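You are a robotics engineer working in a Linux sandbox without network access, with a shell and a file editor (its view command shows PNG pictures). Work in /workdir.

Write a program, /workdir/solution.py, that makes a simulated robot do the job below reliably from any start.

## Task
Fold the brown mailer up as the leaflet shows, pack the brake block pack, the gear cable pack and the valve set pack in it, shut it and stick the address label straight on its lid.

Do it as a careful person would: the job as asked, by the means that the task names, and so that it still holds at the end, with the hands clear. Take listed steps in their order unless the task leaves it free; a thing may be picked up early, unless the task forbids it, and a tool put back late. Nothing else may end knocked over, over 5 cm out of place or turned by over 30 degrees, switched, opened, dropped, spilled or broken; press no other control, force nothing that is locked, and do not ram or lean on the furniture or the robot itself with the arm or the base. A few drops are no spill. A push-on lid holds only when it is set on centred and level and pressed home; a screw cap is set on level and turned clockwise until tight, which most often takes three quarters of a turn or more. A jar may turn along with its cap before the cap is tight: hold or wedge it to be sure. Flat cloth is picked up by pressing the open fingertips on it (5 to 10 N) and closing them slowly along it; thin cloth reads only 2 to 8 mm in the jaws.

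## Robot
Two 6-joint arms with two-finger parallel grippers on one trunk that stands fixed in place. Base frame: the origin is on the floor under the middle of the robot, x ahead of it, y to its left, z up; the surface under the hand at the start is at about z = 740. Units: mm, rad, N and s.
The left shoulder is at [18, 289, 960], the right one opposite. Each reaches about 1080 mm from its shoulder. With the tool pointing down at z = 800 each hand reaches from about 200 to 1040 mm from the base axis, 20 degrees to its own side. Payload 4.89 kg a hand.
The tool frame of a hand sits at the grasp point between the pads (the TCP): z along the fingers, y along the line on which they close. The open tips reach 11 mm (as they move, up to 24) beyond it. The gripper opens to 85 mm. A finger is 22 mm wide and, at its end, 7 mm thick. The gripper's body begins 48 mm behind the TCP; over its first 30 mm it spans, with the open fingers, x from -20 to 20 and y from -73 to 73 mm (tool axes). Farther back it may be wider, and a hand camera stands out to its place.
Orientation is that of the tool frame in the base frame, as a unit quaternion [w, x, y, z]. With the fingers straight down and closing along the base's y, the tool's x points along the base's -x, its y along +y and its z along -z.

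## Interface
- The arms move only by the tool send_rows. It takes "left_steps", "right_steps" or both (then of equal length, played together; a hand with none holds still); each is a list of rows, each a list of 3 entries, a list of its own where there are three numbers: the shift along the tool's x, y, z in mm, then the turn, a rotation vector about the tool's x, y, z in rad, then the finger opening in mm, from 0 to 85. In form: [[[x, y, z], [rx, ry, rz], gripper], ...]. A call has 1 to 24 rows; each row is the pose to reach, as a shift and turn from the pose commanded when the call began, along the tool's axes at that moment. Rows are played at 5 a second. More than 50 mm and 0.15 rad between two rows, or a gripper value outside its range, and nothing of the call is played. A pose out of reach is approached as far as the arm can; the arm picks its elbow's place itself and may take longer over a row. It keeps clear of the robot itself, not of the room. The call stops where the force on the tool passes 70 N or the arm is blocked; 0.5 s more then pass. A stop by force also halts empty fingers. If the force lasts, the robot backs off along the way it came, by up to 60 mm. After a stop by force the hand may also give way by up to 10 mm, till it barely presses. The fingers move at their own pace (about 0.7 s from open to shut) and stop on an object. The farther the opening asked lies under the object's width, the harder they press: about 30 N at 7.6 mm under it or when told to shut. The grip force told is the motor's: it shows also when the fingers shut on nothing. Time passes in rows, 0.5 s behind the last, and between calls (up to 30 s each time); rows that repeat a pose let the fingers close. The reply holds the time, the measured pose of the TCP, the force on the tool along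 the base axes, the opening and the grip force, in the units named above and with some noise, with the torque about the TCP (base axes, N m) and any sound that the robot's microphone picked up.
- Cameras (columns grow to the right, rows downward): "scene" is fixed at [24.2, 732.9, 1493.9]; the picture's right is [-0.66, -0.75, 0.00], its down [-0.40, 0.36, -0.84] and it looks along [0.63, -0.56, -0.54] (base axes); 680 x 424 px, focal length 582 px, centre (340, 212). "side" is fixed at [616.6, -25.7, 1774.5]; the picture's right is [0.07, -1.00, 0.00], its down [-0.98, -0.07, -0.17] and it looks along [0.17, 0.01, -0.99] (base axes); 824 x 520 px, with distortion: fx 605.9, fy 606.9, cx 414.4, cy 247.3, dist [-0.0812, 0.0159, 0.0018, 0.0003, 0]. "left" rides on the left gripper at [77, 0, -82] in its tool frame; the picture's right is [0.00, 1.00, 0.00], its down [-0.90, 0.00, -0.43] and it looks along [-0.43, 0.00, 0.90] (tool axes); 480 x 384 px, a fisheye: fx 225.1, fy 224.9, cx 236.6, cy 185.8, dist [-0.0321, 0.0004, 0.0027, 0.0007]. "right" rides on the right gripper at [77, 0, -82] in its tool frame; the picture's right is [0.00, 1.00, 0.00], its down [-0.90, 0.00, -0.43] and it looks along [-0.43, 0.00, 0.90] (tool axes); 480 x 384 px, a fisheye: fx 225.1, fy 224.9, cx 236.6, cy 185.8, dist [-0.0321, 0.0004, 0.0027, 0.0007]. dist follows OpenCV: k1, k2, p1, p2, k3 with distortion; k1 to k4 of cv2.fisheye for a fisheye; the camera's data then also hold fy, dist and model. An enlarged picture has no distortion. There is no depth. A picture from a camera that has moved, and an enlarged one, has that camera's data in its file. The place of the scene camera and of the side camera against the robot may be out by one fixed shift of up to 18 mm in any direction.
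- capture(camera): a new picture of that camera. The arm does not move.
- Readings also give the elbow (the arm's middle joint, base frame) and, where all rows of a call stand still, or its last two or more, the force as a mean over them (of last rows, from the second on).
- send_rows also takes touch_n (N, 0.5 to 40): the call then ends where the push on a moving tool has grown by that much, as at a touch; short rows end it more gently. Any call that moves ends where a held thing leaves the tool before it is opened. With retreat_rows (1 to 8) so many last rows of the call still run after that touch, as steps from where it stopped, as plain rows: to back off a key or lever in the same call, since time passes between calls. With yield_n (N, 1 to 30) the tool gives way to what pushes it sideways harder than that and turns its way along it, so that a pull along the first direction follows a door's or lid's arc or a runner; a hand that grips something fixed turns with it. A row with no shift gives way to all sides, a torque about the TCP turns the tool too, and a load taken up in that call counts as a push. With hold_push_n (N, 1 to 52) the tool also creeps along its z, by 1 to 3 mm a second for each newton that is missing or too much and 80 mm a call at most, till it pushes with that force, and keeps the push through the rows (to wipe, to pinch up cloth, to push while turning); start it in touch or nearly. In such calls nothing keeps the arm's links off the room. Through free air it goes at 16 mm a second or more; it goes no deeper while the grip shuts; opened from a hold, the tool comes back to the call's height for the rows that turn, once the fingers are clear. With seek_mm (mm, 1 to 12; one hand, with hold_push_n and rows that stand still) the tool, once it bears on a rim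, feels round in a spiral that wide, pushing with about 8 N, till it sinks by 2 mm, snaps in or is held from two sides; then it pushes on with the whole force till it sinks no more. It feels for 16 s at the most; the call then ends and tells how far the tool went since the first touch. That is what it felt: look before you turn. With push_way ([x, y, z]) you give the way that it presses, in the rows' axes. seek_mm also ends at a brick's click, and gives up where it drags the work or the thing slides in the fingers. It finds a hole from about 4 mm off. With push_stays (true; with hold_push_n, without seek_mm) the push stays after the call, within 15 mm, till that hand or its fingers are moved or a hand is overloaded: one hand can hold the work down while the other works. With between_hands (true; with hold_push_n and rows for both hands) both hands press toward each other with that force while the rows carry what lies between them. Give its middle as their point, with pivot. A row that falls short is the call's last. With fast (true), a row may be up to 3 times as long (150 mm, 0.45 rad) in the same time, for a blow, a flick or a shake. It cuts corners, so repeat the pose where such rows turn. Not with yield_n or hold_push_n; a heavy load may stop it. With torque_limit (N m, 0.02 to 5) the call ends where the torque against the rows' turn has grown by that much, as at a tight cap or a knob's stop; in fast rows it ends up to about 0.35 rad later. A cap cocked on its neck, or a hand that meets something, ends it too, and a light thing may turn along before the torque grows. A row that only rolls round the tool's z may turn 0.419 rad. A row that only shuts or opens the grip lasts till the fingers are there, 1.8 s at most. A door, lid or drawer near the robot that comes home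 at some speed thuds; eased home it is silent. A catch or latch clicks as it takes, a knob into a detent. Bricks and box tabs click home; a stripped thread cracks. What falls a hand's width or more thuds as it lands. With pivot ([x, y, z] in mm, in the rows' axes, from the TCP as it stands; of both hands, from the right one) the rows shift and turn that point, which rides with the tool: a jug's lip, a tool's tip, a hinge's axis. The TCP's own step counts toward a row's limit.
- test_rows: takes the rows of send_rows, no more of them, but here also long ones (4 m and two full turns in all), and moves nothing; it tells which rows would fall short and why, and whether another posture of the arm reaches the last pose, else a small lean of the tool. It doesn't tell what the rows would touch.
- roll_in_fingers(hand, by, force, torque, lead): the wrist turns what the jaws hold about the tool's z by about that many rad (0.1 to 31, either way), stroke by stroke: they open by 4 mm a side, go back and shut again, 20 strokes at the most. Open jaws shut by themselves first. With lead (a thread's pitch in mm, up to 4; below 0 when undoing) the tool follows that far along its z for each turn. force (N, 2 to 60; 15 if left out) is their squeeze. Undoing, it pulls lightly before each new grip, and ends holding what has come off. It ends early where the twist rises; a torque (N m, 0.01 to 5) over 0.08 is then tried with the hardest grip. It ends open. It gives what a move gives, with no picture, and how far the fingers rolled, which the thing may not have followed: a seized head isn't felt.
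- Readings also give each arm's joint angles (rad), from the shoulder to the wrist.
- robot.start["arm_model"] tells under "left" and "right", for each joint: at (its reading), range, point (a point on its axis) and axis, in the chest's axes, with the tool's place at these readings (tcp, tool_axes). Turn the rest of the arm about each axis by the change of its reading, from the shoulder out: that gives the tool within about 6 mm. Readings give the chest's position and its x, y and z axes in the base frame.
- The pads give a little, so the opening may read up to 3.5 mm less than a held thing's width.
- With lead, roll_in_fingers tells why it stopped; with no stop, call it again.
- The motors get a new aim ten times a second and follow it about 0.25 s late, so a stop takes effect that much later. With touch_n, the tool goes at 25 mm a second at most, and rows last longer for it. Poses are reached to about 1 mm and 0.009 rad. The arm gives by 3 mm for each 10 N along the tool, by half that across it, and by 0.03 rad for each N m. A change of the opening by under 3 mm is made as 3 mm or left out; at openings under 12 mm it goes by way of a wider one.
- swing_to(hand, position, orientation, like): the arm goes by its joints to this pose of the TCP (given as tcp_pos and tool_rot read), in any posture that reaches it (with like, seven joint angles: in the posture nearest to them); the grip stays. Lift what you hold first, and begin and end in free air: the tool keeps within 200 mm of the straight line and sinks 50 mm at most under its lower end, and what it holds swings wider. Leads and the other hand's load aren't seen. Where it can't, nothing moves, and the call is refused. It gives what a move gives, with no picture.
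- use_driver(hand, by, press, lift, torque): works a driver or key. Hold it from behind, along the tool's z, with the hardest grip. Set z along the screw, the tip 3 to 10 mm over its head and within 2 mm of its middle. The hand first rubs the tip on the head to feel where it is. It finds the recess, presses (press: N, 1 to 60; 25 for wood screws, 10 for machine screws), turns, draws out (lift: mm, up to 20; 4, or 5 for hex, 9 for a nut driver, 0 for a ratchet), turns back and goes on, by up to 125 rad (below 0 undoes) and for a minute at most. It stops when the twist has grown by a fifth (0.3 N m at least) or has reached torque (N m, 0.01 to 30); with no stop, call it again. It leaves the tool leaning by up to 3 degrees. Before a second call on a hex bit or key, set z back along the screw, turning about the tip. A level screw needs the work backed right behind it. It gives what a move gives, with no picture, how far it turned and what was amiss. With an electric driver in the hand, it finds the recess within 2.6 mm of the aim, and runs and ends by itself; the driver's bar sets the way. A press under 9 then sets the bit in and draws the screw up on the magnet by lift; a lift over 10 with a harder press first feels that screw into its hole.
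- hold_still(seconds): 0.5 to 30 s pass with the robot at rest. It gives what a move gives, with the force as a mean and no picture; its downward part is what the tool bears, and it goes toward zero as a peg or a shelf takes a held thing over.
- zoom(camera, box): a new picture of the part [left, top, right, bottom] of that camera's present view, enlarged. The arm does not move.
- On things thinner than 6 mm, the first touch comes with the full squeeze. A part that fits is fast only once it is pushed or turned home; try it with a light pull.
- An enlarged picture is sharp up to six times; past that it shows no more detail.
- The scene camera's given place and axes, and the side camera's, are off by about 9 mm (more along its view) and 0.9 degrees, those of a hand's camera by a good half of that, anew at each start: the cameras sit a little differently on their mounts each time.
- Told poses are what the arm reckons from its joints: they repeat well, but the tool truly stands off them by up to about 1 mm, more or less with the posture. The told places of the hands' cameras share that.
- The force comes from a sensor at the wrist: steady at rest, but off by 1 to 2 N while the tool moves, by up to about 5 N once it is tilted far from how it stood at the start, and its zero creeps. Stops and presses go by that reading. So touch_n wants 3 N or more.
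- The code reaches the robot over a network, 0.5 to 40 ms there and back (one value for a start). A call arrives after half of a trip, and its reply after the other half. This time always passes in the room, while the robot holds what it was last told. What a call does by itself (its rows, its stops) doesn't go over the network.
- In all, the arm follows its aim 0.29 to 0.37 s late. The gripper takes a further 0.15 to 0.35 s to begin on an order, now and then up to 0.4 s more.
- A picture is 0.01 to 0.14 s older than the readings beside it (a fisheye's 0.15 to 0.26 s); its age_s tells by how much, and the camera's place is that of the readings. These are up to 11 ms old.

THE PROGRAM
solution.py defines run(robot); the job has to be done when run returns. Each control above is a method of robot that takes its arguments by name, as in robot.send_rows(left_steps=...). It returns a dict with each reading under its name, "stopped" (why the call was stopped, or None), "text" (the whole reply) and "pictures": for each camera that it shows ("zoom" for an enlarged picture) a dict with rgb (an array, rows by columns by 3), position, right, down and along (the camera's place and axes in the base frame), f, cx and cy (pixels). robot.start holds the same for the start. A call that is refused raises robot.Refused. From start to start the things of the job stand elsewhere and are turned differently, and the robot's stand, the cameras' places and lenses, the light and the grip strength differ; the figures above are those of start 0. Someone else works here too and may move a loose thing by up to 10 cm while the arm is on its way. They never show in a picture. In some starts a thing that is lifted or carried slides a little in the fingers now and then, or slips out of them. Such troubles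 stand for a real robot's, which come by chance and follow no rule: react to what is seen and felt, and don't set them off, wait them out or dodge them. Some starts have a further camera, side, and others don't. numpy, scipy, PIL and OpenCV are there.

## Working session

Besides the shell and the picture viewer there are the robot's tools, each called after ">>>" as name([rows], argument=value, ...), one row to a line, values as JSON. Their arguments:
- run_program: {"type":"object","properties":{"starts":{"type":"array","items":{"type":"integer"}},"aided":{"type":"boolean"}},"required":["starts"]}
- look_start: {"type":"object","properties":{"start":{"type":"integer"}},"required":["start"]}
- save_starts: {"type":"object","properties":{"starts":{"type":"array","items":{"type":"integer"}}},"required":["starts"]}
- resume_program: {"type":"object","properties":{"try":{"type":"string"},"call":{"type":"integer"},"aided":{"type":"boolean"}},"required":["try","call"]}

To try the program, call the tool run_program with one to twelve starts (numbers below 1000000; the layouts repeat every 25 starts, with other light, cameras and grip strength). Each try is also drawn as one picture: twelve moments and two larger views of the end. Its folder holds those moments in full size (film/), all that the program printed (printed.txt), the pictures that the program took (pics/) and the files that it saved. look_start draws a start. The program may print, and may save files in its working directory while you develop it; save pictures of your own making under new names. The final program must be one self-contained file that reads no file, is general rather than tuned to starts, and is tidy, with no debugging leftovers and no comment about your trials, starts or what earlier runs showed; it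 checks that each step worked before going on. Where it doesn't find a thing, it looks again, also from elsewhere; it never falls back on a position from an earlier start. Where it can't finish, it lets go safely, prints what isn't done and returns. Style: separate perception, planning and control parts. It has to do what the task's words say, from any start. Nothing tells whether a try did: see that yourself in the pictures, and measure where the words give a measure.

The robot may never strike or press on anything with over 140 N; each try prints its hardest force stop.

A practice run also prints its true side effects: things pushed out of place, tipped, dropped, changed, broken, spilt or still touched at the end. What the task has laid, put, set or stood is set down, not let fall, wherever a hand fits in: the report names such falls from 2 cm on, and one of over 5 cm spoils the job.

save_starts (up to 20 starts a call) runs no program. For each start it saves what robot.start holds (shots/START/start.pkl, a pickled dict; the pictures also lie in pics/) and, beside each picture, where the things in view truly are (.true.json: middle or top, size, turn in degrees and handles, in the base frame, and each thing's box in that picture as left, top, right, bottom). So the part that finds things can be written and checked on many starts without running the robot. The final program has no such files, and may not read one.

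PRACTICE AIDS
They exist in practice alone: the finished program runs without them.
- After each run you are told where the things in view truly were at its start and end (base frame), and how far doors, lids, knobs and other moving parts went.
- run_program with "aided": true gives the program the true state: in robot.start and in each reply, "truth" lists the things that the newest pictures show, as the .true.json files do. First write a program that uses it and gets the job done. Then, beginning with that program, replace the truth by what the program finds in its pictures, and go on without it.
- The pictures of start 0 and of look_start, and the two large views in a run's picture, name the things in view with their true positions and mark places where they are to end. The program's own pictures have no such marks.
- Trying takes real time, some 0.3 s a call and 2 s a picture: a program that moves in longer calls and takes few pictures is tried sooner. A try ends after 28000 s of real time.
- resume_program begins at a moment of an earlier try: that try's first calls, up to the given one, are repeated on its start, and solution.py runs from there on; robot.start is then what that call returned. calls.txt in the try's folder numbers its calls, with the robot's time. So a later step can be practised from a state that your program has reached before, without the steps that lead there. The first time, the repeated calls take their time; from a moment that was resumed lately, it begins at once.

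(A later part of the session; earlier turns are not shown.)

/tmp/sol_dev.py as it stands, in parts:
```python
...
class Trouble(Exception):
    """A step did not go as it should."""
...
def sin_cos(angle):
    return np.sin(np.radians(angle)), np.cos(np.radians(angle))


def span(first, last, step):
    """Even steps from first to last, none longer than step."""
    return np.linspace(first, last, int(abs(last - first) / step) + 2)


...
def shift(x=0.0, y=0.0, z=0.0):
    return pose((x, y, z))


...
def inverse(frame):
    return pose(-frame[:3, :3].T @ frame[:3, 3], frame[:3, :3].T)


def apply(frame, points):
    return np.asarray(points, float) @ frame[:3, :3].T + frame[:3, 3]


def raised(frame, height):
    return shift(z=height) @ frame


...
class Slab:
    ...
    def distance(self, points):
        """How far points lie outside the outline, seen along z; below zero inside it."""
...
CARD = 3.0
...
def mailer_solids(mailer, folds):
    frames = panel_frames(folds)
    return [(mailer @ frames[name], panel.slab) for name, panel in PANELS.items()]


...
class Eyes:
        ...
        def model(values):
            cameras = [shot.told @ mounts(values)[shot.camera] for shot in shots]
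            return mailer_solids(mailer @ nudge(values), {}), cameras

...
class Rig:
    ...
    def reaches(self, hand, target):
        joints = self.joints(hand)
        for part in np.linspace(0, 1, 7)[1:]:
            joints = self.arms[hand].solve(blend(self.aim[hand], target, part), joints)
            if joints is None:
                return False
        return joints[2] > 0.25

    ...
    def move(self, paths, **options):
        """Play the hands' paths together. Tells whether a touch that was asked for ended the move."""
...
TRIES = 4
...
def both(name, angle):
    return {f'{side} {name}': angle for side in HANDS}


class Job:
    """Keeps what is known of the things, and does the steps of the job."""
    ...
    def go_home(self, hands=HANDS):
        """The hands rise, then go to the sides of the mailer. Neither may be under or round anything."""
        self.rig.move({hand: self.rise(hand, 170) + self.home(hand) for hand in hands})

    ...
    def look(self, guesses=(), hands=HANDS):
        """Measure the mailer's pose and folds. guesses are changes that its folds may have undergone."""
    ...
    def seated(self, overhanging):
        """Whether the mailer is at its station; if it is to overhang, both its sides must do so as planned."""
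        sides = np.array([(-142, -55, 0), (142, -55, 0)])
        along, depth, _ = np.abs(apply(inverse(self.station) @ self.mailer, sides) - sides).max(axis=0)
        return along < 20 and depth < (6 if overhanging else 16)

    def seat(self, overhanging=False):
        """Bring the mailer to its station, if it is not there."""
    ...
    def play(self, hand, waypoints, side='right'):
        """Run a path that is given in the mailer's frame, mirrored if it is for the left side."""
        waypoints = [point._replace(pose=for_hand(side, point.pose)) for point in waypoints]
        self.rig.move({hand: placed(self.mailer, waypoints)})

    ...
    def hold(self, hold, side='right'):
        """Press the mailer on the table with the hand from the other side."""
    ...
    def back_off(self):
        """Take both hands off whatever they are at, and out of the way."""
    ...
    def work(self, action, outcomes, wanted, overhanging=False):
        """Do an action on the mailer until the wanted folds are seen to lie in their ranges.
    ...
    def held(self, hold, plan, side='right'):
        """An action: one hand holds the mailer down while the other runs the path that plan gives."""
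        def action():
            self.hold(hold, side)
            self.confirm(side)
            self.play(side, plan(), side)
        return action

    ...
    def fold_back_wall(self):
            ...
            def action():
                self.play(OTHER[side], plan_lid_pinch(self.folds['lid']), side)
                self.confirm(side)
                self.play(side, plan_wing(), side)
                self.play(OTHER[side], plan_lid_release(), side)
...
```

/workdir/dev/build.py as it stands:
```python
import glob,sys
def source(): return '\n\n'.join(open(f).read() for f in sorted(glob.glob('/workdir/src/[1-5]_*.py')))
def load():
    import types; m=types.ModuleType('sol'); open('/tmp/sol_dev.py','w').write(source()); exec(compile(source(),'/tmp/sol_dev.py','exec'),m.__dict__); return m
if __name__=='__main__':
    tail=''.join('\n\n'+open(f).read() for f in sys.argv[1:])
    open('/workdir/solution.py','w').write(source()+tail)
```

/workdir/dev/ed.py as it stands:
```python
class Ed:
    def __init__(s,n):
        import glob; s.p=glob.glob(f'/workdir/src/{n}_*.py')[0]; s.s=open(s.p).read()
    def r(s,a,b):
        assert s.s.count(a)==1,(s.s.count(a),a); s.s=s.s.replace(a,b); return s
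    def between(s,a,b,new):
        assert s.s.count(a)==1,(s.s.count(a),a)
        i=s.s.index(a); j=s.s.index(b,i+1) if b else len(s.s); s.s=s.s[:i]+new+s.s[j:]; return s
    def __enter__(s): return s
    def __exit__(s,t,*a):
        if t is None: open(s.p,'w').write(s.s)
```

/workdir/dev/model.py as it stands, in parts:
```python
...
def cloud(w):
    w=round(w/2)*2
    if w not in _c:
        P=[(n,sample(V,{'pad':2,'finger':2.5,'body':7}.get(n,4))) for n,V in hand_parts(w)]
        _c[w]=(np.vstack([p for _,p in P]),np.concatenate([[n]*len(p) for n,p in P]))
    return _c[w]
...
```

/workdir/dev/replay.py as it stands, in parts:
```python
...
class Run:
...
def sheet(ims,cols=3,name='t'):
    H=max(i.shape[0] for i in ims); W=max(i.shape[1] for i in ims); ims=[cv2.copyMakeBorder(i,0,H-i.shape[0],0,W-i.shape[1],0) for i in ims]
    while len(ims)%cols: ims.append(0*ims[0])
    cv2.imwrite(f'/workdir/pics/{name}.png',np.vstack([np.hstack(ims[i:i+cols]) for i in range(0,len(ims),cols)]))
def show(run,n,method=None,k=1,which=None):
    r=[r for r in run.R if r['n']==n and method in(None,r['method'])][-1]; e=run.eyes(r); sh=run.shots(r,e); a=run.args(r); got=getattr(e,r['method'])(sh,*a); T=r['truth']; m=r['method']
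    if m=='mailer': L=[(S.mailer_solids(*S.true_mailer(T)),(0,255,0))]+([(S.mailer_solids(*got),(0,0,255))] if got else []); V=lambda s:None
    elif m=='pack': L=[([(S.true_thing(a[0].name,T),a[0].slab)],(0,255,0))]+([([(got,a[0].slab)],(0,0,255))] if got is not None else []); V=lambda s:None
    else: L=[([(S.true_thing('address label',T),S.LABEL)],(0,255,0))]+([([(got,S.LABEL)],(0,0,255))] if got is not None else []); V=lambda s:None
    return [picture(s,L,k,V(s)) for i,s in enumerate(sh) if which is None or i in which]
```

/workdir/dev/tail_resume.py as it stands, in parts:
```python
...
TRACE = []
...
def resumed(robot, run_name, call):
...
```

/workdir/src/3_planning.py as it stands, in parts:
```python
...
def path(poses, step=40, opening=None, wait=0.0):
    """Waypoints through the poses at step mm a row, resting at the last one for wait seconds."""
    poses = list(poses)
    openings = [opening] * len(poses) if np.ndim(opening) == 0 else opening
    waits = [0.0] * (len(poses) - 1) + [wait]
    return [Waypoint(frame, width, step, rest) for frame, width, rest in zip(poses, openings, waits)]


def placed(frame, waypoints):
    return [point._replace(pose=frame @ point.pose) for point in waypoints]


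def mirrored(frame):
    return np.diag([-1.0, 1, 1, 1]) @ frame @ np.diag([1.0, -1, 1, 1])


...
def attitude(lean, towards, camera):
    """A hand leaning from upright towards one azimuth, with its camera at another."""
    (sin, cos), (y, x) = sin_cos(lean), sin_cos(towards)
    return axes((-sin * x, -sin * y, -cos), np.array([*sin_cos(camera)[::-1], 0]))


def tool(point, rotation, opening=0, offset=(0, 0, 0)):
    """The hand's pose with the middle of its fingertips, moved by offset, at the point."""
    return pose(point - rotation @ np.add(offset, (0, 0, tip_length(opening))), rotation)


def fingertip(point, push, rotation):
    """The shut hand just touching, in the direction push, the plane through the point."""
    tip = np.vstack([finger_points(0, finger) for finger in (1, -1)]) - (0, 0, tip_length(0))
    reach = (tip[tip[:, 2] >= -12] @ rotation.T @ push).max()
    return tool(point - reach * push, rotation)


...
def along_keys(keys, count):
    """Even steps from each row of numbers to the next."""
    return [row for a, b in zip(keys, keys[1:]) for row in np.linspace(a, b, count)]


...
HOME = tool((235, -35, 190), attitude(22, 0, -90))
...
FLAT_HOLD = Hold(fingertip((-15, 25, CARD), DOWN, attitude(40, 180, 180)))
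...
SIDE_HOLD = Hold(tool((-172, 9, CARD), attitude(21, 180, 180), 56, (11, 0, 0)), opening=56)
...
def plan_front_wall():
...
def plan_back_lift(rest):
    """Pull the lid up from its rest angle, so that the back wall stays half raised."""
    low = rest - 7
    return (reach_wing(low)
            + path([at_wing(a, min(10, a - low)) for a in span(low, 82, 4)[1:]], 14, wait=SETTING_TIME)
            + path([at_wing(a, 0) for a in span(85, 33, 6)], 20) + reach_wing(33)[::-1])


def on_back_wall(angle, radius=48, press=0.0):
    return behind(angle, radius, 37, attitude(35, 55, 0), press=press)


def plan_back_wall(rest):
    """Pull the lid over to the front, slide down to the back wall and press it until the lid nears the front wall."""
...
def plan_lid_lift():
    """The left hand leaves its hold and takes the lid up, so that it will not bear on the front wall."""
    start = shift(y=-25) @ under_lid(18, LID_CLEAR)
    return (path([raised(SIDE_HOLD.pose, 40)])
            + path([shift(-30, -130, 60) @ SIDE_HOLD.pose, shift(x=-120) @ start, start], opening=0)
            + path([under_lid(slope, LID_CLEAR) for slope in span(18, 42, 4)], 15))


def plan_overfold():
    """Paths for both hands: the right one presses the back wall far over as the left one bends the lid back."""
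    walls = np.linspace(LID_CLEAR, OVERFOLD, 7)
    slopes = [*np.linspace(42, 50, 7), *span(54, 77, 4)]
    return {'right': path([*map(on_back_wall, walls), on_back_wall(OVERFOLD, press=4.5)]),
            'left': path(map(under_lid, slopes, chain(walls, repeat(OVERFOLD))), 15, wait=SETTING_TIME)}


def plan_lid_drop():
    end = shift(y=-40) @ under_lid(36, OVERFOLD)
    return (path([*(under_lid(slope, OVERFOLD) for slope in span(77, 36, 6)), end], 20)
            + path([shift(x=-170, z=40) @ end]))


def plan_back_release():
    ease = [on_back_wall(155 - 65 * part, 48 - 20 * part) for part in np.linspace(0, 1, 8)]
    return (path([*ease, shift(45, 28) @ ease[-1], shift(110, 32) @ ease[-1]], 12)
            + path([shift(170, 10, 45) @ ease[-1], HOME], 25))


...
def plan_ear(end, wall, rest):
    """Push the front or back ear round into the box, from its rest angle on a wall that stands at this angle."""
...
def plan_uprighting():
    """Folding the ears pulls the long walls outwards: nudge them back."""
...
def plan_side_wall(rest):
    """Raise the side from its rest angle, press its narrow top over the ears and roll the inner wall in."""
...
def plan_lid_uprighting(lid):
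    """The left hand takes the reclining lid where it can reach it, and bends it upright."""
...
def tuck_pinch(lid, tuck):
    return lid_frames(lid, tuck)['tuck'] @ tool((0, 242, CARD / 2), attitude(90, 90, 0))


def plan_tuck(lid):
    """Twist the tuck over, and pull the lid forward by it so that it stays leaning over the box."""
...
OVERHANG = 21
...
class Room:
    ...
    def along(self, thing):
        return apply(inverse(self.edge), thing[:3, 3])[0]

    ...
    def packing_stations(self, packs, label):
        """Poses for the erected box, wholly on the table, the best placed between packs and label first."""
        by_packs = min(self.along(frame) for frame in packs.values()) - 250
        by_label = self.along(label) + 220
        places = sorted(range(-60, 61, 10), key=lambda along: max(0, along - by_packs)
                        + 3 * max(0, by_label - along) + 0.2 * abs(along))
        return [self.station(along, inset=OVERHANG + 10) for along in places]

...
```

```bash
cd /workdir; cat > /tmp/e.py <<'E'
import sys; sys.path.insert(0,'/workdir/dev')
from ed import Ed
with Ed(3) as e:
    e.r('''def at_wing(angle, bend, towards=0):''','''def plan_front_raise():
    """Push a front wall that has stuck folded over back upright, from inside."""
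    def inside(angle):
        sin, cos = sin_cos(angle)
        normal = np.array([0, -sin, -cos])
        point = np.array([48, -54 - 52 * cos, CARD / 2 + 52 * sin]) - CARD / 2 * normal
        return fingertip(point, normal, attitude(np.interp(angle, [100, 140], [25, 55]), 75, 0))

    start = shift(y=22) @ inside(150)
    return (path([shift(x=60, z=130) @ start, raised(start, 50)], opening=0) + path([start], 15)
            + path(map(inside, span(150, 86, 5)), 8, wait=0.4) + path([shift(y=15, z=80) @ inside(86)], 20))


def at_wing(angle, bend, towards=0):''')
    e.r('''# ---- Room on the table

''','''# ---- Room on the table

def farthest_poses(erected):
    """For each hand, the poses that take most reach, in erecting the box or in shutting it."""
    ear = plan_ear('back', 90, -45)[:4]
    plans = ({'right': plan_tuck(0)[:2], 'left': plan_lid_uprighting(-25)[:2]} if erected else
             {'right': plan_back_lift(22)[:4] + ear,
              'left': [point._replace(pose=mirrored(point.pose)) for point in ear]})
    return {hand: [point.pose for point in plan] for hand, plan in plans.items()}


''')
    e.r('''    def plan(self, mailer, packs, label, places=None):
        """The best route to a station, and the packs that have to make way for it."""''',
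    '''    def folding_stations(self):
        return [self.station(along) for along in range(-60, 150, 15)]

    def plan(self, mailer, packs, label, stations):
        """The best route to one of the stations, and the packs that have to make way for it."""''')
    e.r('''        for along in places or range(-60, 150, 15):
            station = self.station(along)
''','''        for station in stations:
''')
    e.r("+ 0.5 * abs(along)\n","+ abs(self.along(station)) / 2\n")
    e.r('''"""Poses for the erected box, wholly on the table, the best placed between packs and label first."""''','''"""Poses for the erected box, those wholly on the table and well between packs and label first."""''')
    e.r('''        return [self.station(along, inset=OVERHANG + 10) for along in places]''','''        return [self.station(along, OVERHANG + inset) for inset in (10, 0, -10) for along in places[:5]]''')
with Ed(5) as e:
    e.r('''    def bring_to_edge(self):
        route, blocking = self.room.plan(self.mailer, self.packs, self.label)
''','''    def handy(self, stations, erected):
        """Those stations at which the arms have reach to spare, or else all of them."""
        far = [(hand, shift(y=14) @ frame) for hand, frames in farthest_poses(erected).items() for frame in frames]
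        return [station for station in stations
                if all(self.rig.reaches(hand, station @ frame) for hand, frame in far)] or stations

    def bring_to_edge(self):
        stations = self.handy(self.room.folding_stations(), erected=False)
        route, blocking = self.room.plan(self.mailer, self.packs, self.label, stations)
''')
    e.r("[self.room.along(self.station)])","[self.station])")
    e.r('''        highest = raised(tuck_pinch(0, 0), 50)
        self.station = max(self.room.packing_stations(self.packs, self.label),
                           key=lambda station: self.rig.reaches('right', station @ highest))
''','''        self.station = self.handy(self.room.packing_stations(self.packs, self.label), erected=True)[0]
''')
    e.r('''        for _ in range(TRIES):
            self.seat(overhanging)
            try:
                action()
                self.go_home()
            except Trouble as trouble:
                print(f'Starting a step over: {trouble}')
                self.back_off()
            self.look(outcomes)
            amiss = [name for name, (low, high) in wanted.items() if not low <= self.folds.get(name, 0) <= high]
            if not amiss:
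                return
        raise Trouble(f'the {amiss[0]} stands at {self.folds.get(amiss[0], 0):.0f} degrees')
''','''        def amiss():
            return [name for name, (low, high) in wanted.items() if not low <= self.folds.get(name, 0) <= high]

        for attempt in range(TRIES):
            if not amiss():
                return
            self.seat(exactly or attempt > 0)
            try:
                action()
                self.go_home()
            except Trouble as trouble:
                print(f'Starting a step over: {trouble}')
                self.back_off()
            self.look(outcomes)
        for name in amiss():
            raise Trouble(f'the {name} stands at {self.folds.get(name, 0):.0f} degrees')
''')
    e.s=e.s.replace('overhanging=False','exactly=False').replace('overhanging=True','exactly=True').replace('self.seated(overhanging)','self.seated(exactly)').replace('def seated(self, overhanging)','def seated(self, exactly)').replace('6 if overhanging else','6 if exactly else')
    e.r('''"""Whether the mailer is at its station; if it is to overhang, both its sides must do so as planned."""''','''"""Whether the mailer is at its station: exactly so where its sides are to overhang as planned."""''')
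    e.r('''                  [{'front wall': 94, **both('front ear', -42)}, {'front wall': 45}],
                  {'front wall': (82, 104)}, exactly=True)
''','''                  [{'front wall': angle, **both('front ear', -42)} for angle in (94, 140)] + [{'front wall': 45}],
                  {'front wall': (82, 160)}, exactly=True)
        self.work(self.held(FLAT_HOLD, plan_front_raise), [{'front wall': 90}], {'front wall': (80, 106)})
''')
E
python3 /tmp/e.py; grep -n "overhanging" src/*.py
cat > /tmp/t.py <<'E'
def run(robot):
    job=resumed(robot,'064_start12',158)
    print(job.folds)
    TRACE[:]=['front wall','right front ear','left front ear','base']
    job.rig.ROWS_A_CALL=8
    job.look([{'front wall':90},{'front wall':140}])
    job.work(job.held(FLAT_HOLD, plan_front_raise), [{'front wall': 90}], {'front wall': (80, 106)})
    TRACE[:]=[]; job.rig.ROWS_A_CALL=24
    job.fold_back_wall()
E
python3 dev/build.py dev/tail_shadow.py dev/tail_resume.py /tmp/t.py
export OMP_NUM_THREADS=1; timeout 500 python3 -u dev/dry.py 12 21
```

```text
src/3_planning.py:262:    """Lift the side by its overhanging front edge, so that its far end stays off the table."""
src/3_planning.py:555:        """The mailer's pose at a place along the edge, with its front overhanging unless it is inset."""
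12  calls 237 time 732 pics 91 shove rows 95 y 20.0 11
    {'close/close_side:arms': 9, 'stick_label:arms': 8}
21  calls 230 time 724 pics 87 shove rows 53 y 20.0 10
    {'close/close_side:arms': 9, 'stick_label:arms': 6}
```

>>> resume_program(try="064_start12", call=158, aided=true)

```text
start 12: the program ran to its end; ended at 408 s after 55 calls; force stops 0; side effects: none; picture: runs/068_start12/film.png
truly, at the start (base frame, mm): brown mailer middle [869.0, 8.0, 741.0], turned 67.0 degrees; brake block pack middle [756.0, -323.0, 749.0], turned -103.0 degrees; brown mailer inside top [865.0, 9.0, 743.0], turned 67.0 degrees; gear cable pack middle [922.0, -305.0, 748.0], turned 122.0 degrees; valve set pack middle [1005.0, -124.0, 748.0], turned 116.0 degrees; address label middle [781.0, 348.0, 800.0], turned -98.0 degrees; brown mailer tuck flap middle [645.0, 105.0, 741.0], turned to -0.0 degrees (shut 90.0, open 0.0); brown mailer right lid wing middle [758.0, 169.0, 741.0], turned to 0.0 degrees (shut 90.0, open 0.0); brown mailer lid middle [717.0, 73.0, 741.0], turned to -0.0 degrees (shut 90.0, open 0.0); label stand middle [812.0, 344.0, 770.0], turned -98.0 degrees; brown mailer right back ear middle [839.0, 145.0, 741.0], turned to 0.0 degrees (shut 90.0, open 0.0); brown mailer back wall middle [792.0, 41.0, 741.0], turned to -0.0 degrees (shut 90.0, open 0.0); brown mailer left lid wing middle [675.0, -21.0, 741.0], turned to 0.0 degrees (shut 90.0, open 0.0); brown mailer left inner wall middle [794.0, -165.0, 741.0], turned to 0.0 degrees (shut 90.0, open 0.0); brown mailer left wall top middle [807.0, -135.0, 741.0], turned to 0.0 degrees (shut 90.0, open 0.0); brown mailer left back ear middle [748.0, -64.0, 741.0],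 turned to 0.0 degrees (shut 90.0, open 0.0)
truly, at the end (base frame, mm): brown mailer middle [703.0, -40.0, 741.0], turned -97.0 degrees; brake block pack middle [772.0, -400.0, 749.0], turned -103.0 degrees; brown mailer inside top [707.0, -40.0, 743.0], turned -97.0 degrees; gear cable pack middle [900.0, -334.0, 748.0], turned 164.0 degrees; valve set pack middle [994.0, -289.0, 748.0], turned 116.0 degrees; address label middle [781.0, 348.0, 800.0], turned -98.0 degrees; brown mailer right lid wing middle [768.0, -152.0, 850.0], turned to 1.3 degrees (shut 90.0, open 0.0); brown mailer left lid wing middle [792.0, 54.0, 850.0], turned to 0.1 degrees (shut 90.0, open 0.0); brown mailer right inner wall middle [681.0, -227.0, 742.0], turned to 0.0 degrees (shut 90.0, open 0.0); brown mailer left inner wall middle [724.0, 147.0, 742.0], turned to 0.4 degrees (shut 90.0, open 0.0); brown mailer right back ear middle [751.0, -159.0, 769.0], turned to -12.4 degrees (shut 90.0, open 0.0); brown mailer right wall top middle [685.0, -195.0, 742.0], turned to 0.1 degrees (shut 90.0, open 0.0); brown mailer left front ear middle [647.0, 75.0, 770.0], turned to -39.9 degrees (shut 90.0, open 0.0); brown mailer left wall top middle [720.0, 115.0, 742.0], turned to -0.4 degrees (shut 90.0, open 0.0); brown mailer right front ear middle [622.0, -140.0, 770.0], turned to -39.8 degrees (shut 90.0, open 0.0); brown mailer right outer wall middle [689.0, -162.0, 742.0], turned to 0.0 degrees (shut 90.0, open 0.0)
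truly, parts that move: brown mailer tuck flap turns from 90 (shut) to 0 (open) degrees: -0 at the start, -4.6 to 0.1 on the way, -1.4 at the end; brown mailer right lid wing turns from 90 (shut) to 0 (open) degrees: 0 at the start, 0 to 2.6 on the way, 1.3 at the end; brown mailer lid turns from 90 (shut) to 0 (open) degrees: -0 at the start, -39.3 to 7.6 on the way, -17.7 at the end; brown mailer right back ear turns from 90 (shut) to 0 (open) degrees: 0 at the start, -28.1 to 0.3 on the way, -12.4 at the end; brown mailer back wall turns from 90 (shut) to 0 (open) degrees: -0 at the start, -0 to 148.3 on the way, 95 at the end; brown mailer left lid wing turns from 90 (shut) to 0 (open) degrees: 0 at the start, 0 to 0.1 on the way, 0.1 at the end; brown mailer left inner wall turns from 90 (shut) to 0 (open) degrees: 0 at the start, 0 to 0.9 on the way, 0.4 at the end; brown mailer left wall top turns from 90 (shut) to 0 (open) degrees: 0 at the start, -0.8 to 0 on the way, -0.4 at the end
{'front wall': 138.6, 'back wall': 25.4, 'lid': 0.1, 'tuck': 0.2, 'right back ear': 0.3, 'right front ear': -40.0, 'right outer wall': 0.1, 'right wall top': 0.1, 'right inner wall': 0.0, 'right wing': 0.3, 'left back ear': 0.4, 'left front ear': -40.0, 'left outer wall': 0.2, 'left wall top': -0.2, 'left inner wall': 0.1, 'left wing': 0.1, 'base': 26}
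  [161] BAD mailer  (0.2 -0.7 -0.0) fw=90/139 | true fw=139 
   162 r[235,-48,190]F[-1,0,1]w0 [734.0, -44.0] -88.0 fw=92 rfe=-40 lfe=-40 base=26
   163 r[235,-48,190]F[-1,-1,1]w0 [734.0, -44.0] -88.0 fw=92 rfe=-40 lfe=-40 base=26
   164 r[235,-47,190]F[-1,0,1]w0 [729.0, -44.0] -88.0 fw=92 rfe=-40 lfe=-40 base=13
   165 r[235,-47,190]F[-1,0,1]w0 [728.0, -44.0] -88.0 fw=91 rfe=-40 lfe=-40 base=0
   166 r[235,-48,190]F[-1,0,1]w0 [728.0, -44.0] -88.0 fw=91 rfe=-40 lfe=-40 base=0
   167 r[235,-48,190]F[-1,-1,1]w0 [728.0, -44.0] -88.0 fw=91 rfe=-40 lfe=-40 base=0
  [169] BAD mailer NONE  
Starting a step over: a path is out of reach of the right arm
   170 r[238,-46,190]F[-1,0,1]w0 [727.0, -41.0] -88.0 fw=91 rfe=-40 lfe=-40 base=0
   171 r[237,-42,190]F[-2,0,0]w0 [727.0, -41.0] -88.0 fw=91 rfe=-40 lfe=-40 base=0
   172 r[237,-42,190]F[-2,0,1]w0 [727.0, -41.0] -88.0 fw=91 rfe=-40 lfe=-40 base=0
  [175] mailer  (0.0 0.1 -0.0)  | true fw=91 
  [188] mailer  (0.4 -1.1 -0.3)  | true bw=41 
Starting a step over: a path is out of reach of the right arm
  [213] mailer  (0.6 -1.0 0.4) bw=84/95 | true bw=95 lid=-18 rbe=-12 lbe=-12
```

```bash
cd /workdir; sed -n 186,215p runs/068_start12/calls.txt | tr '\n' ';'; cat > dev/t7.py <<'E'
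import sys; sys.path.insert(0,'/workdir/dev')
from replay import *
run=Run('064_start12')
sheet(show(run,158,'mailer')+show(run,173,'mailer'),3)
E
python3 dev/t7.py
```

```text
186 344.0 s hold_still;187 344.0 s capture;188 344.0 s capture;189 347.9 s send_rows;190 351.7 s send_rows;191 353.0 s send_rows;192 354.8 s send_rows;193 355.8 s hold_still;194 355.8 s capture;195 361.6 s send_rows;196 367.1 s send_rows;197 370.9 s send_rows;198 372.7 s send_rows;199 378.2 s send_rows;200 379.9 s send_rows;201 385.4 s send_rows;202 387.1 s send_rows;203 390.8 s send_rows;204 394.5 s send_rows;205 398.3 s send_rows;206 399.6 s send_rows;207 401.4 s send_rows;208 402.6 s send_rows;209 403.7 s send_rows;210 407.4 s send_rows;211 408.4 s hold_still;212 408.5 s capture;213 408.5 s capture;
```

View /workdir/pics/t.png

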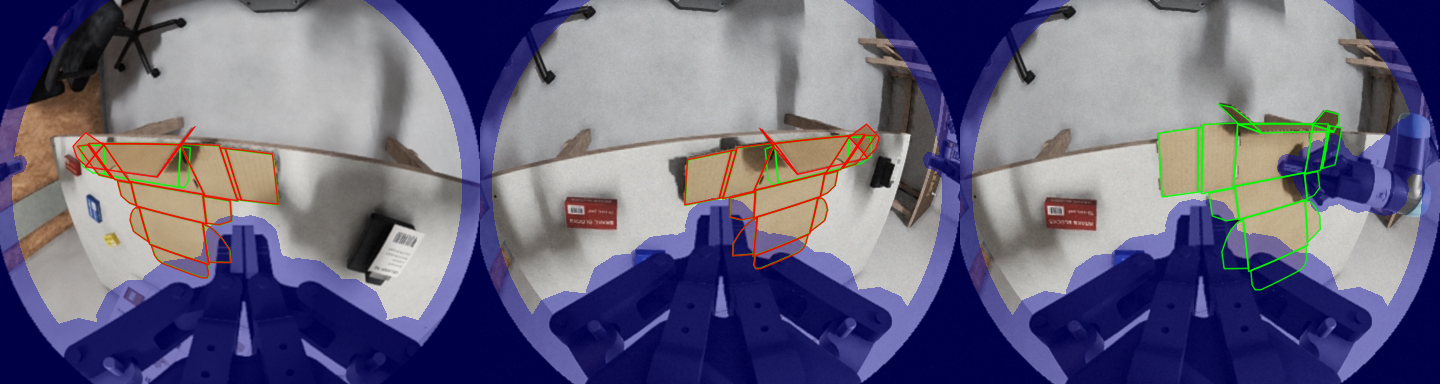

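View /workdir/runs/068_start12/film.png

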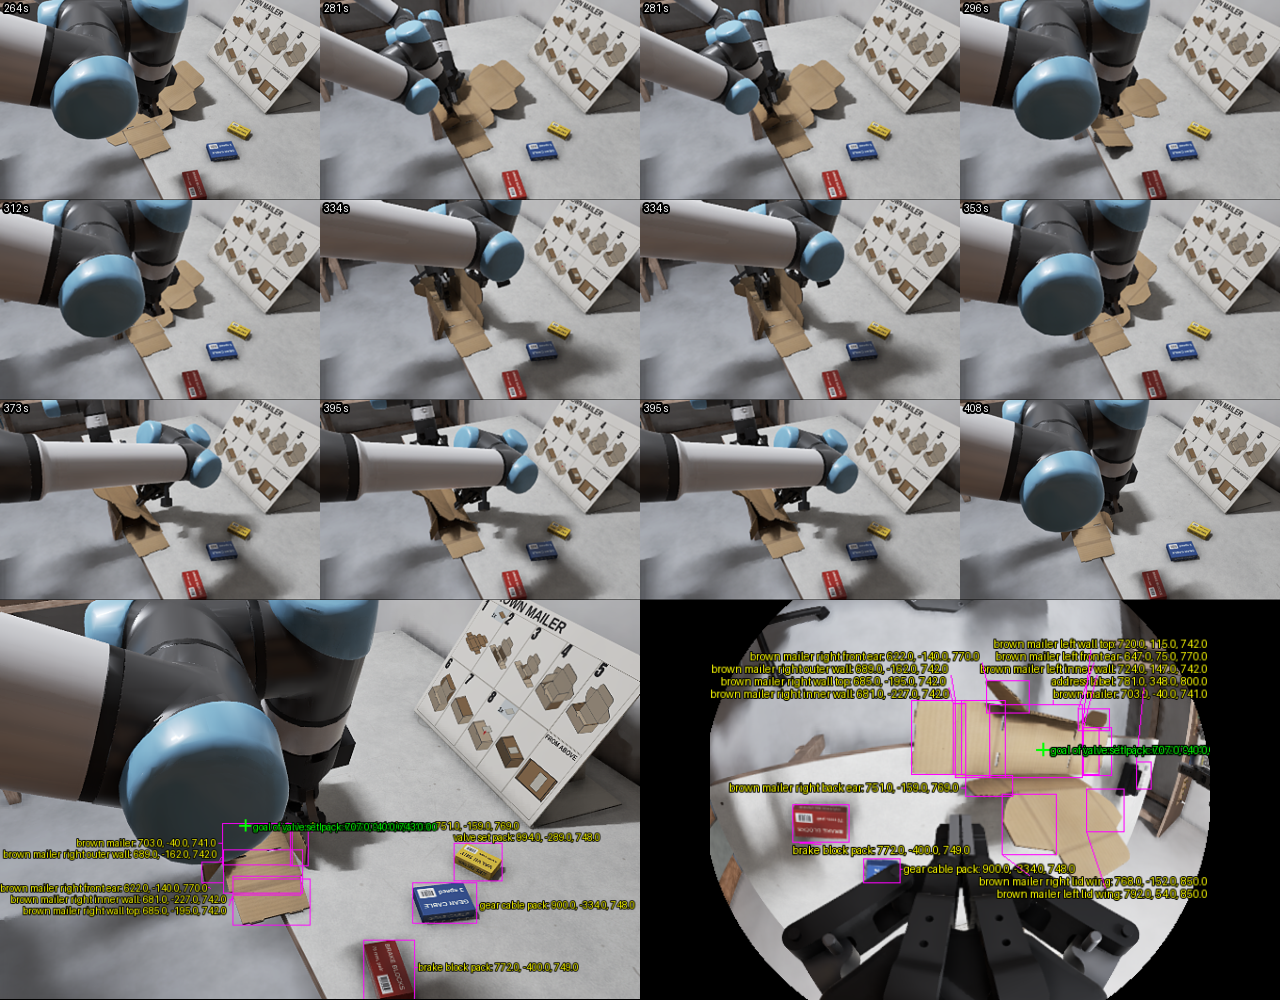

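```bash
cd /workdir; python3 - <<'E'
s=open('dev/t10.py').read()
s=s.replace("P={","P={'release':('right',S.plan_back_release()),'over':('right',S.plan_overfold()['right']),'upr':('right',S.plan_uprighting()),'side':('right',S.plan_side_wall(30)),'sideL':('left',S.plan_side_wall(30)),'raise':('right',S.plan_front_raise()),'front':('right',S.plan_front_wall()),",1)
open('dev/t10.py','w').write(s)
E
OMP_NUM_THREADS=1 python3 dev/t10.py release over upr side sideL raise front
cat > /tmp/t.py <<'E'
def run(robot):
    job=resumed(robot,'064_start12',158)
    TRACE[:]=['front wall','back wall','lid','right back ear','base']
    job.hold=lambda *a:None
    job.look()
    job.play('right',plan_back_wall(41))
    job.play('left', plan_lid_lift())
    job.rig.ROWS_A_CALL=6
    job.rig.move({hand: placed(job.mailer, waypoints) for hand, waypoints in plan_overfold().items()})
    job.play('left', plan_lid_drop())
    Job.hold(job,SIDE_HOLD)
    print(len(plan_back_release()))
    for w in plan_back_release(): job.play('right',[w])
E
python3 dev/build.py dev/tail_shadow.py dev/tail_resume.py /tmp/t.py
```

```text
release [(60, -25, 8, 12), (0, -10, 8, 12), (-60, 5, 8, 12), (-135, 15, 8, 12)]
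over [(60, 30, 0, 8), (0, 50, 0, 8), (-60, 60, '', 8), (-135, 60, '', 8)]
upr [(60, 60, '', 11), (0, 60, '', 11), (-60, 60, '', 11), (-135, 60, '', 11)]
side [(60, 60, '', 54), (0, 60, '', 54), (-60, 60, '', 54), (-135, 60, '', 54)]
sideL [(60, 60, '', 54), (0, 60, '', 54), (-60, 60, '', 54), (-135, 60, '', 54)]
raise [(60, -35, 0, 18), (0, -35, 0, 18), (-60, -35, 0, 18), (-135, -35, 0, 18)]
front [(60, 60, '', 51), (0, 60, '', 51), (-60, 60, '', 51), (-135, 60, '', 51)]
```

>>> resume_program(try="068_start12", call=194, aided=true)

```text
start 12: the program crashed; ended at 414 s after 31 calls; force stops 0; side effects: order box left inner is still touched; order box lid is still touched; picture: runs/069_start12/film.png
truly, at the start (base frame, mm): brown mailer middle [869.0, 8.0, 741.0], turned 67.0 degrees; brake block pack middle [756.0, -323.0, 749.0], turned -103.0 degrees; brown mailer inside top [865.0, 9.0, 743.0], turned 67.0 degrees; gear cable pack middle [922.0, -305.0, 748.0], turned 122.0 degrees; valve set pack middle [1005.0, -124.0, 748.0], turned 116.0 degrees; address label middle [781.0, 348.0, 800.0], turned -98.0 degrees; brown mailer tuck flap middle [645.0, 105.0, 741.0], turned to -0.0 degrees (shut 90.0, open 0.0); brown mailer right lid wing middle [758.0, 169.0, 741.0], turned to 0.0 degrees (shut 90.0, open 0.0); brown mailer lid middle [717.0, 73.0, 741.0], turned to -0.0 degrees (shut 90.0, open 0.0); label stand middle [812.0, 344.0, 770.0], turned -98.0 degrees; brown mailer right back ear middle [839.0, 145.0, 741.0], turned to 0.0 degrees (shut 90.0, open 0.0); brown mailer back wall middle [792.0, 41.0, 741.0], turned to -0.0 degrees (shut 90.0, open 0.0); brown mailer left lid wing middle [675.0, -21.0, 741.0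], turned to 0.0 degrees (shut 90.0, open 0.0); brown mailer left inner wall middle [794.0, -165.0, 741.0], turned to 0.0 degrees (shut 90.0, open 0.0); brown mailer left wall top middle [807.0, -135.0, 741.0], turned to 0.0 degrees (shut 90.0, open 0.0); brown mailer left back ear middle [748.0, -64.0, 741.0], turned to 0.0 degrees (shut 90.0, open 0.0)
truly, at the end (base frame, mm): brown mailer middle [725.0, -37.0, 742.0], turned -89.0 degrees; brake block pack middle [772.0, -400.0, 749.0], turned -103.0 degrees; brown mailer inside top [729.0, -37.0, 743.0], turned -89.0 degrees; gear cable pack middle [900.0, -334.0, 748.0], turned 164.0 degrees; valve set pack middle [994.0, -289.0, 748.0], turned 116.0 degrees; address label middle [781.0, 348.0, 800.0], turned -98.0 degrees; brown mailer left wall top middle [721.0, 119.0, 741.0], turned to -0.5 degrees (shut 90.0, open 0.0); brown mailer left inner wall middle [720.0, 151.0, 741.0], turned to 0.6 degrees (shut 90.0, open 0.0); brown mailer left outer wall middle [722.0, 86.0, 741.0], turned to -0.0 degrees (shut 90.0, open 0.0); brown mailer back wall middle [772.0, -36.0, 770.0], turned to 103.4 degrees (shut 90.0, open 0.0); brown mailer right back ear middle [789.0, -144.0, 772.0], turned to -38.6 degrees (shut 90.0, open 0.0); brown mailer left back ear middle [784.0, 73.0, 772.0], turned to -38.6 degrees (shut 90.0, open 0.0); brown mailer lid middle [772.0, -36.0, 851.0], turned to -20.8 degrees (shut 90.0, open 0.0); brown mailer right lid wing middle [774.0, -140.0, 851.0], turned to 1.4 degrees (shut 90.0, open 0.0); brown mailer left front ear middle [654.0, 69.0, 770.0], turned to -39.9 degrees (shut 90.0, open 0.0); brown mailer left lid wing middle [769.0, 67.0, 851.0], turned to 0.1 degrees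 (shut 90.0, open 0.0)
truly, parts that move: brown mailer tuck flap turns from 90 (shut) to 0 (open) degrees: -0 at the start, -4.9 to 0.1 on the way, -1.4 at the end; brown mailer right lid wing turns from 90 (shut) to 0 (open) degrees: 0 at the start, 0 to 2.6 on the way, 1.4 at the end; brown mailer lid turns from 90 (shut) to 0 (open) degrees: -0 at the start, -45.8 to 7.6 on the way, -20.8 at the end; brown mailer right back ear turns from 90 (shut) to 0 (open) degrees: 0 at the start, -68.8 to 0.3 on the way, -38.6 at the end; brown mailer back wall turns from 90 (shut) to 0 (open) degrees: -0 at the start, -0 to 159.4 on the way, 103.4 at the end; brown mailer left lid wing turns from 90 (shut) to 0 (open) degrees: 0 at the start, 0 to 0.1 on the way, 0.1 at the end; brown mailer left inner wall turns from 90 (shut) to 0 (open) degrees: 0 at the start, 0 to 0.9 on the way, 0.6 at the end; brown mailer left wall top turns from 90 (shut) to 0 (open) degrees: 0 at the start, -0.8 to 0 on the way, -0.5 at the end
8 base=0
   171 r[39,14,27]F[-4,3,19]w0 [725.0, -37.0] -89.0 fw=91 bw=152 lid=-46 rbe=-43 base=0
   172 r[39,13,25]F[-3,0,15]w0 [725.0, -37.0] -89.0 fw=91 bw=155 lid=-22 rbe=-52 base=0
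   173 r[39,13,23]F[-3,-2,12]w0 [725.0, -37.0] -89.0 fw=91 bw=158 lid=-22 rbe=-62 base=0
   174 r[38,12,23]F[-2,-2,11]w0 [725.0, -37.0] -89.0 fw=91 bw=158 lid=-22 rbe=-65 base=0
   175 r[38,12,23]F[-2,-3,10]w0 [725.0, -37.0] -89.0 fw=91 bw=159 lid=-22 rbe=-67 base=0
   176 r[38,12,23]F[-3,-2,10]w0 [725.0, -37.0] -89.0 fw=91 bw=159 lid=-22 rbe=-68 base=0
   177 r[38,12,23]F[-3,-2,11]w0 [725.0, -37.0] -89.0 fw=91 bw=159 lid=-22 rbe=-68 base=0
   178 r[38,12,23]F[-3,-2,10]w0 [725.0, -37.0] -89.0 fw=91 bw=159 lid=-22 rbe=-68 base=0
   179 r[38,13,24]F[-4,0,5]w0 [725.0, -37.0] -89.0 fw=91 bw=158 lid=-22 rbe=-66 base=0
   180 r[38,12,22]F[-3,-1,10]w0 [725.0, -37.0] -89.0 fw=91 bw=159 lid=-22 rbe=-68 base=0
   181 r[38,12,22]F[-3,-1,10]w0 [725.0, -37.0] -89.0 fw=91 bw=159 lid=-22 rbe=-69 base=0
12
   182 r[38,15,26]F[-3,-2,3]w0 [725.0, -37.0] -89.0 fw=91 bw=154 lid=-22 rbe=-58 base=0
   183 r[38,21,31]F[-4,-2,2]w0 [725.0, -37.0] -89.0 fw=91 bw=145 lid=-22 rbe=-39 base=0
   184 r[38,30,35]F[-3,-2,2]w0 [725.0, -37.0] -89.0 fw=91 bw=134 lid=-21 rbe=-39 base=0
   185 r[38,37,37]F[-3,-1,2]w0 [725.0, -37.0] -89.0 fw=91 bw=124 lid=-21 rbe=-39 base=0
   186 r[38,46,36]F[-2,-1,1]w0 [725.0, -37.0] -89.0 fw=91 bw=114 lid=-21 rbe=-39 base=0
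   187 r[37,53,35]F[-5,-2,2]w0 [725.0, -37.0] -89.0 fw=91 bw=109 lid=-21 rbe=-39 base=0
   188 r[38,60,32]F[-4,-2,0]w0 [725.0, -37.0] -89.0 fw=91 bw=106 lid=-21 rbe=-39 base=0
   189 r[38,65,29]F[-4,-2,2]w0 [725.0, -37.0] -89.0 fw=91 bw=103 lid=-21 rbe=-39 base=0
Traceback (most recent call last):
  File "solution.py", line 2168, in run
    for w in plan_back_release(): job.play('right',[w])
                                  ~~~~~~~~^^^^^^^^^^^^^
  File "solution.py", line 1743, in play
    self.rig.move({hand: placed(self.mailer, waypoints)})
    ~~~~~~~~~~~~~^^^^^^^^^^^^^^^^^^^^^^^^^^^^^^^^^^^^^^^^
  File "solution.py", line 1411, in move
    self.check(rows)
    ~~~~~~~~~~^^^^^^
  File "solution.py", line 1397, in check
    raise Trouble(f'a path is out of reach of the {hand} arm')
<run_path>.Trouble: a path is out of reach of the right arm
```

```bash
cd /workdir; grep -n "^def \|^class " dev/model.py; sed -n '/^def cloud/,/^def draw/p' dev/model.py | head -60
```

```text
6:def mir(P): return [(-x,y) for x,y in P][::-1]
8:def add(n,par,pt,ax,poly): PAN[n]=(par,pt,ax,np.array(poly,float))
24:def frames(A):
29:def prism(poly,z0,z1): return np.vstack([np.c_[poly,np.full(len(poly),z)] for z in(z0,z1)])
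30:def box(x,y,z): return np.array([[a,b,c] for a in x for b in y for c in z],float)
31:def cyl(a,b,r,n=14):
34:def ex(poly,hx): return np.array([[x,y,z] for y,z in poly for x in(-hx,hx)],float)
35:def hand_parts(w):
52:def sample(V,d):
60:def cloud(w):
66:def arm_segs(arm,q):
72:def table_gap(arm,q,edge=580):
74:def pdist(P,poly):
80:def clear(T,w,A,lim=6,skip=()):
93:def hands_gap(Ta,wa,Tb,wb):
95:def segpts(S):
97:def arms_gap(arms,qs,ws):
102:def solve(arm,T,q=None):
106:def draw(A,hands=(),az=20,el=30,scale=1.3,size=(520,440),ctr=(0,20,80),extra=()):
120:def sheet(ims,name,cols=3):
125:def check(M,steps,lim=5,name=None,az=30,el=25,q0=None,every=1,pick=None,scale=1.1):
139:def tp(p,z,x,off=(0,0,24)):
141:def lean(t,az):
144:def canon(x=720,y=-40): return pose([x,y,740],rot([0,0,1],-90))
145:def inside(Q,poly):
148:def against(A,name,p,side,z,x,w=0,finger=0,extra=0,off=(0,0,0)):
155:def worst(T,w,A,target=(),lim=14):
158:def reach(k,T,Ms=(canon(620,-20),canon(730,-20))):
163:def search(fn,states,k=1,leans=(0,10,20,30,40),azs=range(-180,180,30),rolls=range(-180,180,30),top=6,other=None,lim=14):
def cloud(w):
    w=round(w/2)*2
    if w not in _c:
        P=[(n,sample(V,{'pad':2,'finger':2.5,'body':7}.get(n,4))) for n,V in hand_parts(w)]
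        _c[w]=(np.vstack([p for _,p in P]),np.concatenate([[n]*len(p) for n,p in P]))
    return _c[w]
def arm_segs(arm,q):
    p=arm.points(q); c=arm.chain(q); T=arm.fk(q); a=c[2][:3,:3]@arm.ax[2]
    s=np.sign((p[4]-p[3])@a); a=a*s
    u=unit(p[5]-p[4])
    return [(p[1],p[2]+a*130,60),(p[2]+a*150,p[2]-a*25,62),(p[2],p[3],46),(p[3]-a*35,p[4]+a*10,46),
            (p[4]-u*25,p[5]+u*10,46),(p[5]-T[:3,2]*25,apply(T,(0,0,-200)),46)]
def table_gap(arm,q,edge=580):
    S=segpts(arm_segs(arm,q)); return float((np.hypot(np.maximum(edge-S[:,0],0),np.maximum(S[:,2]-740,0))-S[:,3]).min())
def pdist(P,poly):
    """signed distance of points to a 3 mm prism"""
    a=poly; b=np.roll(poly,-1,0); e=b-a; Q=P[:,None,:2]-a
    t=np.clip((Q*e).sum(2)/(e*e).sum(1),0,1); d=np.linalg.norm(Q-t[...,None]*e,axis=2).min(1)
    ins=(e[:,0]*Q[...,1]-e[:,1]*Q[...,0]>=0).all(1); d=np.where(ins,-d,d); dz=np.abs(P[:,2]-1.5)-1.5
    return np.where((d<0)&(dz<0),np.maximum(d,dz),np.hypot(np.maximum(d,0),np.maximum(dz,0)))
def clear(T,w,A,lim=6,skip=()):
    """hand pose in the mailer frame against the panels and the table"""
    P,N=cloud(w); P=apply(T,P); out={}
    for n,Fm in frames(A).items():
        Q=apply(inv(Fm),P); poly=PAN[n][3]
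        k=(np.abs(Q[:,2]-1.5)<lim+1.5)&(Q[:,:2]>poly.min(0)-lim).all(1)&(Q[:,:2]<poly.max(0)+lim).all(1)
        if k.any():
            d=pdist(Q[k],poly)
            for part in set(N[k][d<lim]):
                if (part,n) not in skip: out[str(part)+'/'+n]=round(float(d[N[k]==part].min()),1)
    for part in set(N[P[:,2]<lim]):
        if part not in('pad','finger'): out[str(part)+'/table']=round(float(P[N==part,2].min()),1)
    return out
def hands_gap(Ta,wa,Tb,wb):
    return float(cKDTree(apply(Ta,cloud(wa)[0])).query(apply(Tb,cloud(wb)[0][::2]))[0].min())
def segpts(S):
    return np.vstack([np.c_[np.linspace(a,b,12),np.full(12,r)] for a,b,r in S])
def arms_gap(arms,qs,ws):
    S=[segpts(arm_segs(a,q)) for a,q in zip(arms,qs)]; Ts=[a.fk(q) for a,q in zip(arms,qs)]
    d=(np.linalg.norm(S[0][:,None,:3]-S[1][None,:,:3],axis=2)-S[0][:,3:]-S[1][:,3]).min()
    for i in(0,1): d=min(d,(cKDTree(apply(Ts[i],cloud(ws[i])[0][::3])).query(S[1-i][:,:3])[0]-S[1-i][:,3]).min())
    return float(min(d,hands_gap(Ts[0],ws[0],Ts[1],ws[1])))
def solve(arm,T,q=None):
    q=arm.at if q is None else q; A=arm.fk(q); d,a=gap(A,T); ok=True
    for t in np.linspace(0,1,int(max(d/80,a/.3))+2)[1:]: q,ok=arm.ik(blend(A,T,t),q)
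    return q,ok
def draw(A,hands=(),az=20,el=30,scale=1.3,size=(520,440),ctr=(0,20,80),extra=()):
```

```bash
cd /workdir; cat > /tmp/e.py <<'E'
import sys; sys.path.insert(0,'/workdir/dev')
from ed import Ed
with Ed(3) as e:
    e.between('def plan_front_raise():','def at_wing(','')
with Ed(5) as e:
    e.r('''                  [{'front wall': angle, **both('front ear', -42)} for angle in (94, 140)] + [{'front wall': 45}],
                  {'front wall': (82, 160)}, exactly=True)
        self.work(self.held(FLAT_HOLD, plan_front_raise), [{'front wall': 90}], {'front wall': (80, 106)})
''','''                  [{'front wall': 94, **both('front ear', -42)}, {'front wall': 45}],
                  {'front wall': (80, 110)}, exactly=True)
''')
E
python3 /tmp/e.py; sed -i "s/'raise':('right',S.plan_front_raise()),//" dev/t10.py
cat > dev/t7.py <<'E'
import sys; sys.path.insert(0,'/workdir/dev')
import build,numpy as np,model; S=build.load()
print(list(model.PAN))
def A(bw): return {'front':90,'back':bw,'lid':-21,**{k:-39 for k in model.PAN if 'ear' in k}}
e=S.on_back_wall(90,28)
def gap(T,bw):
    F={'front wall':90,'back wall':bw,'lid':-21,'right back ear':-39}; P,N=model.cloud(0); P=S.apply(T,P); out={}
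    for (Fm,sl),n in zip(S.mailer_solids(np.eye(4),F),S.PANELS):
        Q=S.apply(S.inverse(Fm),P); d=np.hypot(np.maximum(sl.distance(Q),0),np.maximum(np.abs(Q[:,2]-1.5)-1.5,0)); k=d.argmin()
        if d[k]<12 and n in('lid','right wing','tuck','right back ear'): out[n[-4:]+'/'+N[k]]=round(d[k])
    return out
print(S.apply(e,(0,0,24)))
for name,keys in {'old':[(0,0,35,55),(45,28,35,55),(110,32,35,55)],'b':[(0,0,35,55),(45,16,35,55),(110,18,35,55)],'c':[(0,0,35,55),(45,24,35,48),(80,26,35,42),(110,26,35,35)],'d':[(0,0,35,55),(40,22,30,55),(75,28,28,50),(110,28,28,40)]}.items():
    print(name)
    for x,y,l,t in S.along_keys(keys,3):
        T=S.tool(S.apply(e,(0,0,24))+(x,y,0),S.attitude(l,t,0)); w=S.apply(T,(0,0,-260)); print('  ',x,y,'wrist y',w[1].round(),'x',w[0].round(),gap(T,92))
E
OMP_NUM_THREADS=1 python3 dev/t7.py
```

```text
['base', 'front wall', 'back wall', 'lid', 'tuck flap', 'right back ear', 'right front ear', 'right outer wall', 'right wall top', 'right inner wall', 'right lid wing', 'left back ear', 'left front ear', 'left outer wall', 'left wall top', 'left inner wall', 'left lid wing']
[37.  63.4 29.5]
old
   0.0 0.0 wrist y 197.0 x 130.0 {'lid/knuckle': 0, 'tuck/palm': 5, 'wing/palm': 0}
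   22.5 14.0 wrist y 211.0 x 153.0 {'lid/knuckle': 0, 'wing/knuckle': 0}
   45.0 28.0 wrist y 225.0 x 175.0 {'wing/knuckle': 0}
   45.0 28.0 wrist y 225.0 x 175.0 {'wing/knuckle': 0}
   77.5 30.0 wrist y 227.0 x 208.0 {' ear/pad': 2, 'wing/knuckle': 1}
   110.0 32.0 wrist y 229.0 x 240.0 {' ear/pad': 10}
b
   0.0 0.0 wrist y 197.0 x 130.0 {'lid/knuckle': 0, 'tuck/palm': 5, 'wing/palm': 0}
   22.5 8.0 wrist y 205.0 x 153.0 {'lid/knuckle': 0, 'tuck/palm': 10, 'wing/knuckle': 0}
   45.0 16.0 wrist y 213.0 x 175.0 {'lid/knuckle': 7, ' ear/pad': 11, 'wing/knuckle': 0}
   45.0 16.0 wrist y 213.0 x 175.0 {'lid/knuckle': 7, ' ear/pad': 11, 'wing/knuckle': 0}
   77.5 17.0 wrist y 214.0 x 208.0 {' ear/pad': 0, 'wing/knuckle': 0}
   110.0 18.0 wrist y 215.0 x 240.0 {' ear/pad': 7}
c
   0.0 0.0 wrist y 197.0 x 130.0 {'lid/knuckle': 0, 'tuck/palm': 5, 'wing/palm': 0}
   22.5 12.0 wrist y 203.0 x 161.0 {'lid/knuckle': 0, 'tuck/palm': 12, 'wing/knuckle': 0}
   45.0 24.0 wrist y 208.0 x 191.0 {'wing/knuckle': 0}
   45.0 24.0 wrist y 208.0 x 191.0 {'wing/knuckle': 0}
   62.5 25.0 wrist y 204.0 x 215.0 {' ear/finger': 7, 'wing/knuckle': 0}
   80.0 26.0 wrist y 198.0 x 238.0 {' ear/pad': 0, 'wing/knuckle': 2}
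   80.0 26.0 wrist y 198.0 x 238.0 {' ear/pad': 0, 'wing/knuckle': 2}
   95.0 26.0 wrist y 191.0 x 259.0 {' ear/pad': 0}
   110.0 26.0 wrist y 183.0 x 280.0 {' ear/pad': 8}
d
   0.0 0.0 wrist y 197.0 x 130.0 {'lid/knuckle': 0, 'tuck/palm': 5, 'wing/palm': 0}
   20.0 11.0 wrist y 199.0 x 145.0 {'lid/knuckle': 0, 'tuck/palm': 8, 'wing/knuckle': 0}
   40.0 22.0 wrist y 202.0 x 158.0 {'lid/knuckle': 0, 'wing/knuckle': 0}
   40.0 22.0 wrist y 202.0 x 158.0 {'lid/knuckle': 0, 'wing/knuckle': 0}
   57.5 25.0 wrist y 198.0 x 178.0 {' ear/finger': 10, 'wing/knuckle': 0}
   75.0 28.0 wrist y 194.0 x 198.0 {' ear/finger': 1, 'wing/knuckle': 0}
   75.0 28.0 wrist y 194.0 x 198.0 {' ear/finger': 1, 'wing/knuckle': 0}
   92.5 28.0 wrist y 186.0 x 224.0 {' ear/pad': 0, 'wing/knuckle': 6}
   110.0 28.0 wrist y 177.0 x 249.0 {' ear/pad': 8}
```

```bash
cd /workdir; cat > /tmp/e.py <<'E'
import sys; sys.path.insert(0,'/workdir/dev')
from ed import Ed
with Ed(3) as e:
    e.between('def plan_back_release():','# ---- The ears and the side','''def plan_back_release():
    """Let the wall rise, and leave sideways behind the ear."""
    def aside(x, y, towards):
        return tool((x, y, 30), attitude(35, towards, 0))

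    ease = [on_back_wall(155 - 65 * part, 48 - 20 * part) for part in np.linspace(0, 1, 8)]
    return (path([*ease, aside(82, 89, 48), aside(117, 94, 42), aside(147, 94, 35)], 12)
            + path([raised(aside(207, 73, 30), 45), HOME], 25))


''')
    e.r("{'right': plan_back_lift(22)[:4] + ear,","{'right': plan_back_lift(22)[:4] + plan_back_release()[8:10] + ear,")
E
python3 /tmp/e.py; OMP_NUM_THREADS=1 python3 dev/t10.py release;  OMP_NUM_THREADS=1 timeout 500 python3 -u dev/dry.py 12 21 ; python3 dev/build.py dev/tail_shadow.py
```

```text
release [(60, -15, 7, 13), (0, 5, 7, 13), (-60, 25, 7, 13), (-135, 35, 8, 13)]
12  calls 237 time 733 pics 91 shove rows 95 y 20.0 12
    {'stick_label:arms': 6}
21  calls 230 time 724 pics 87 shove rows 53 y 20.0 10
    {'stick_label:arms': 8}
```

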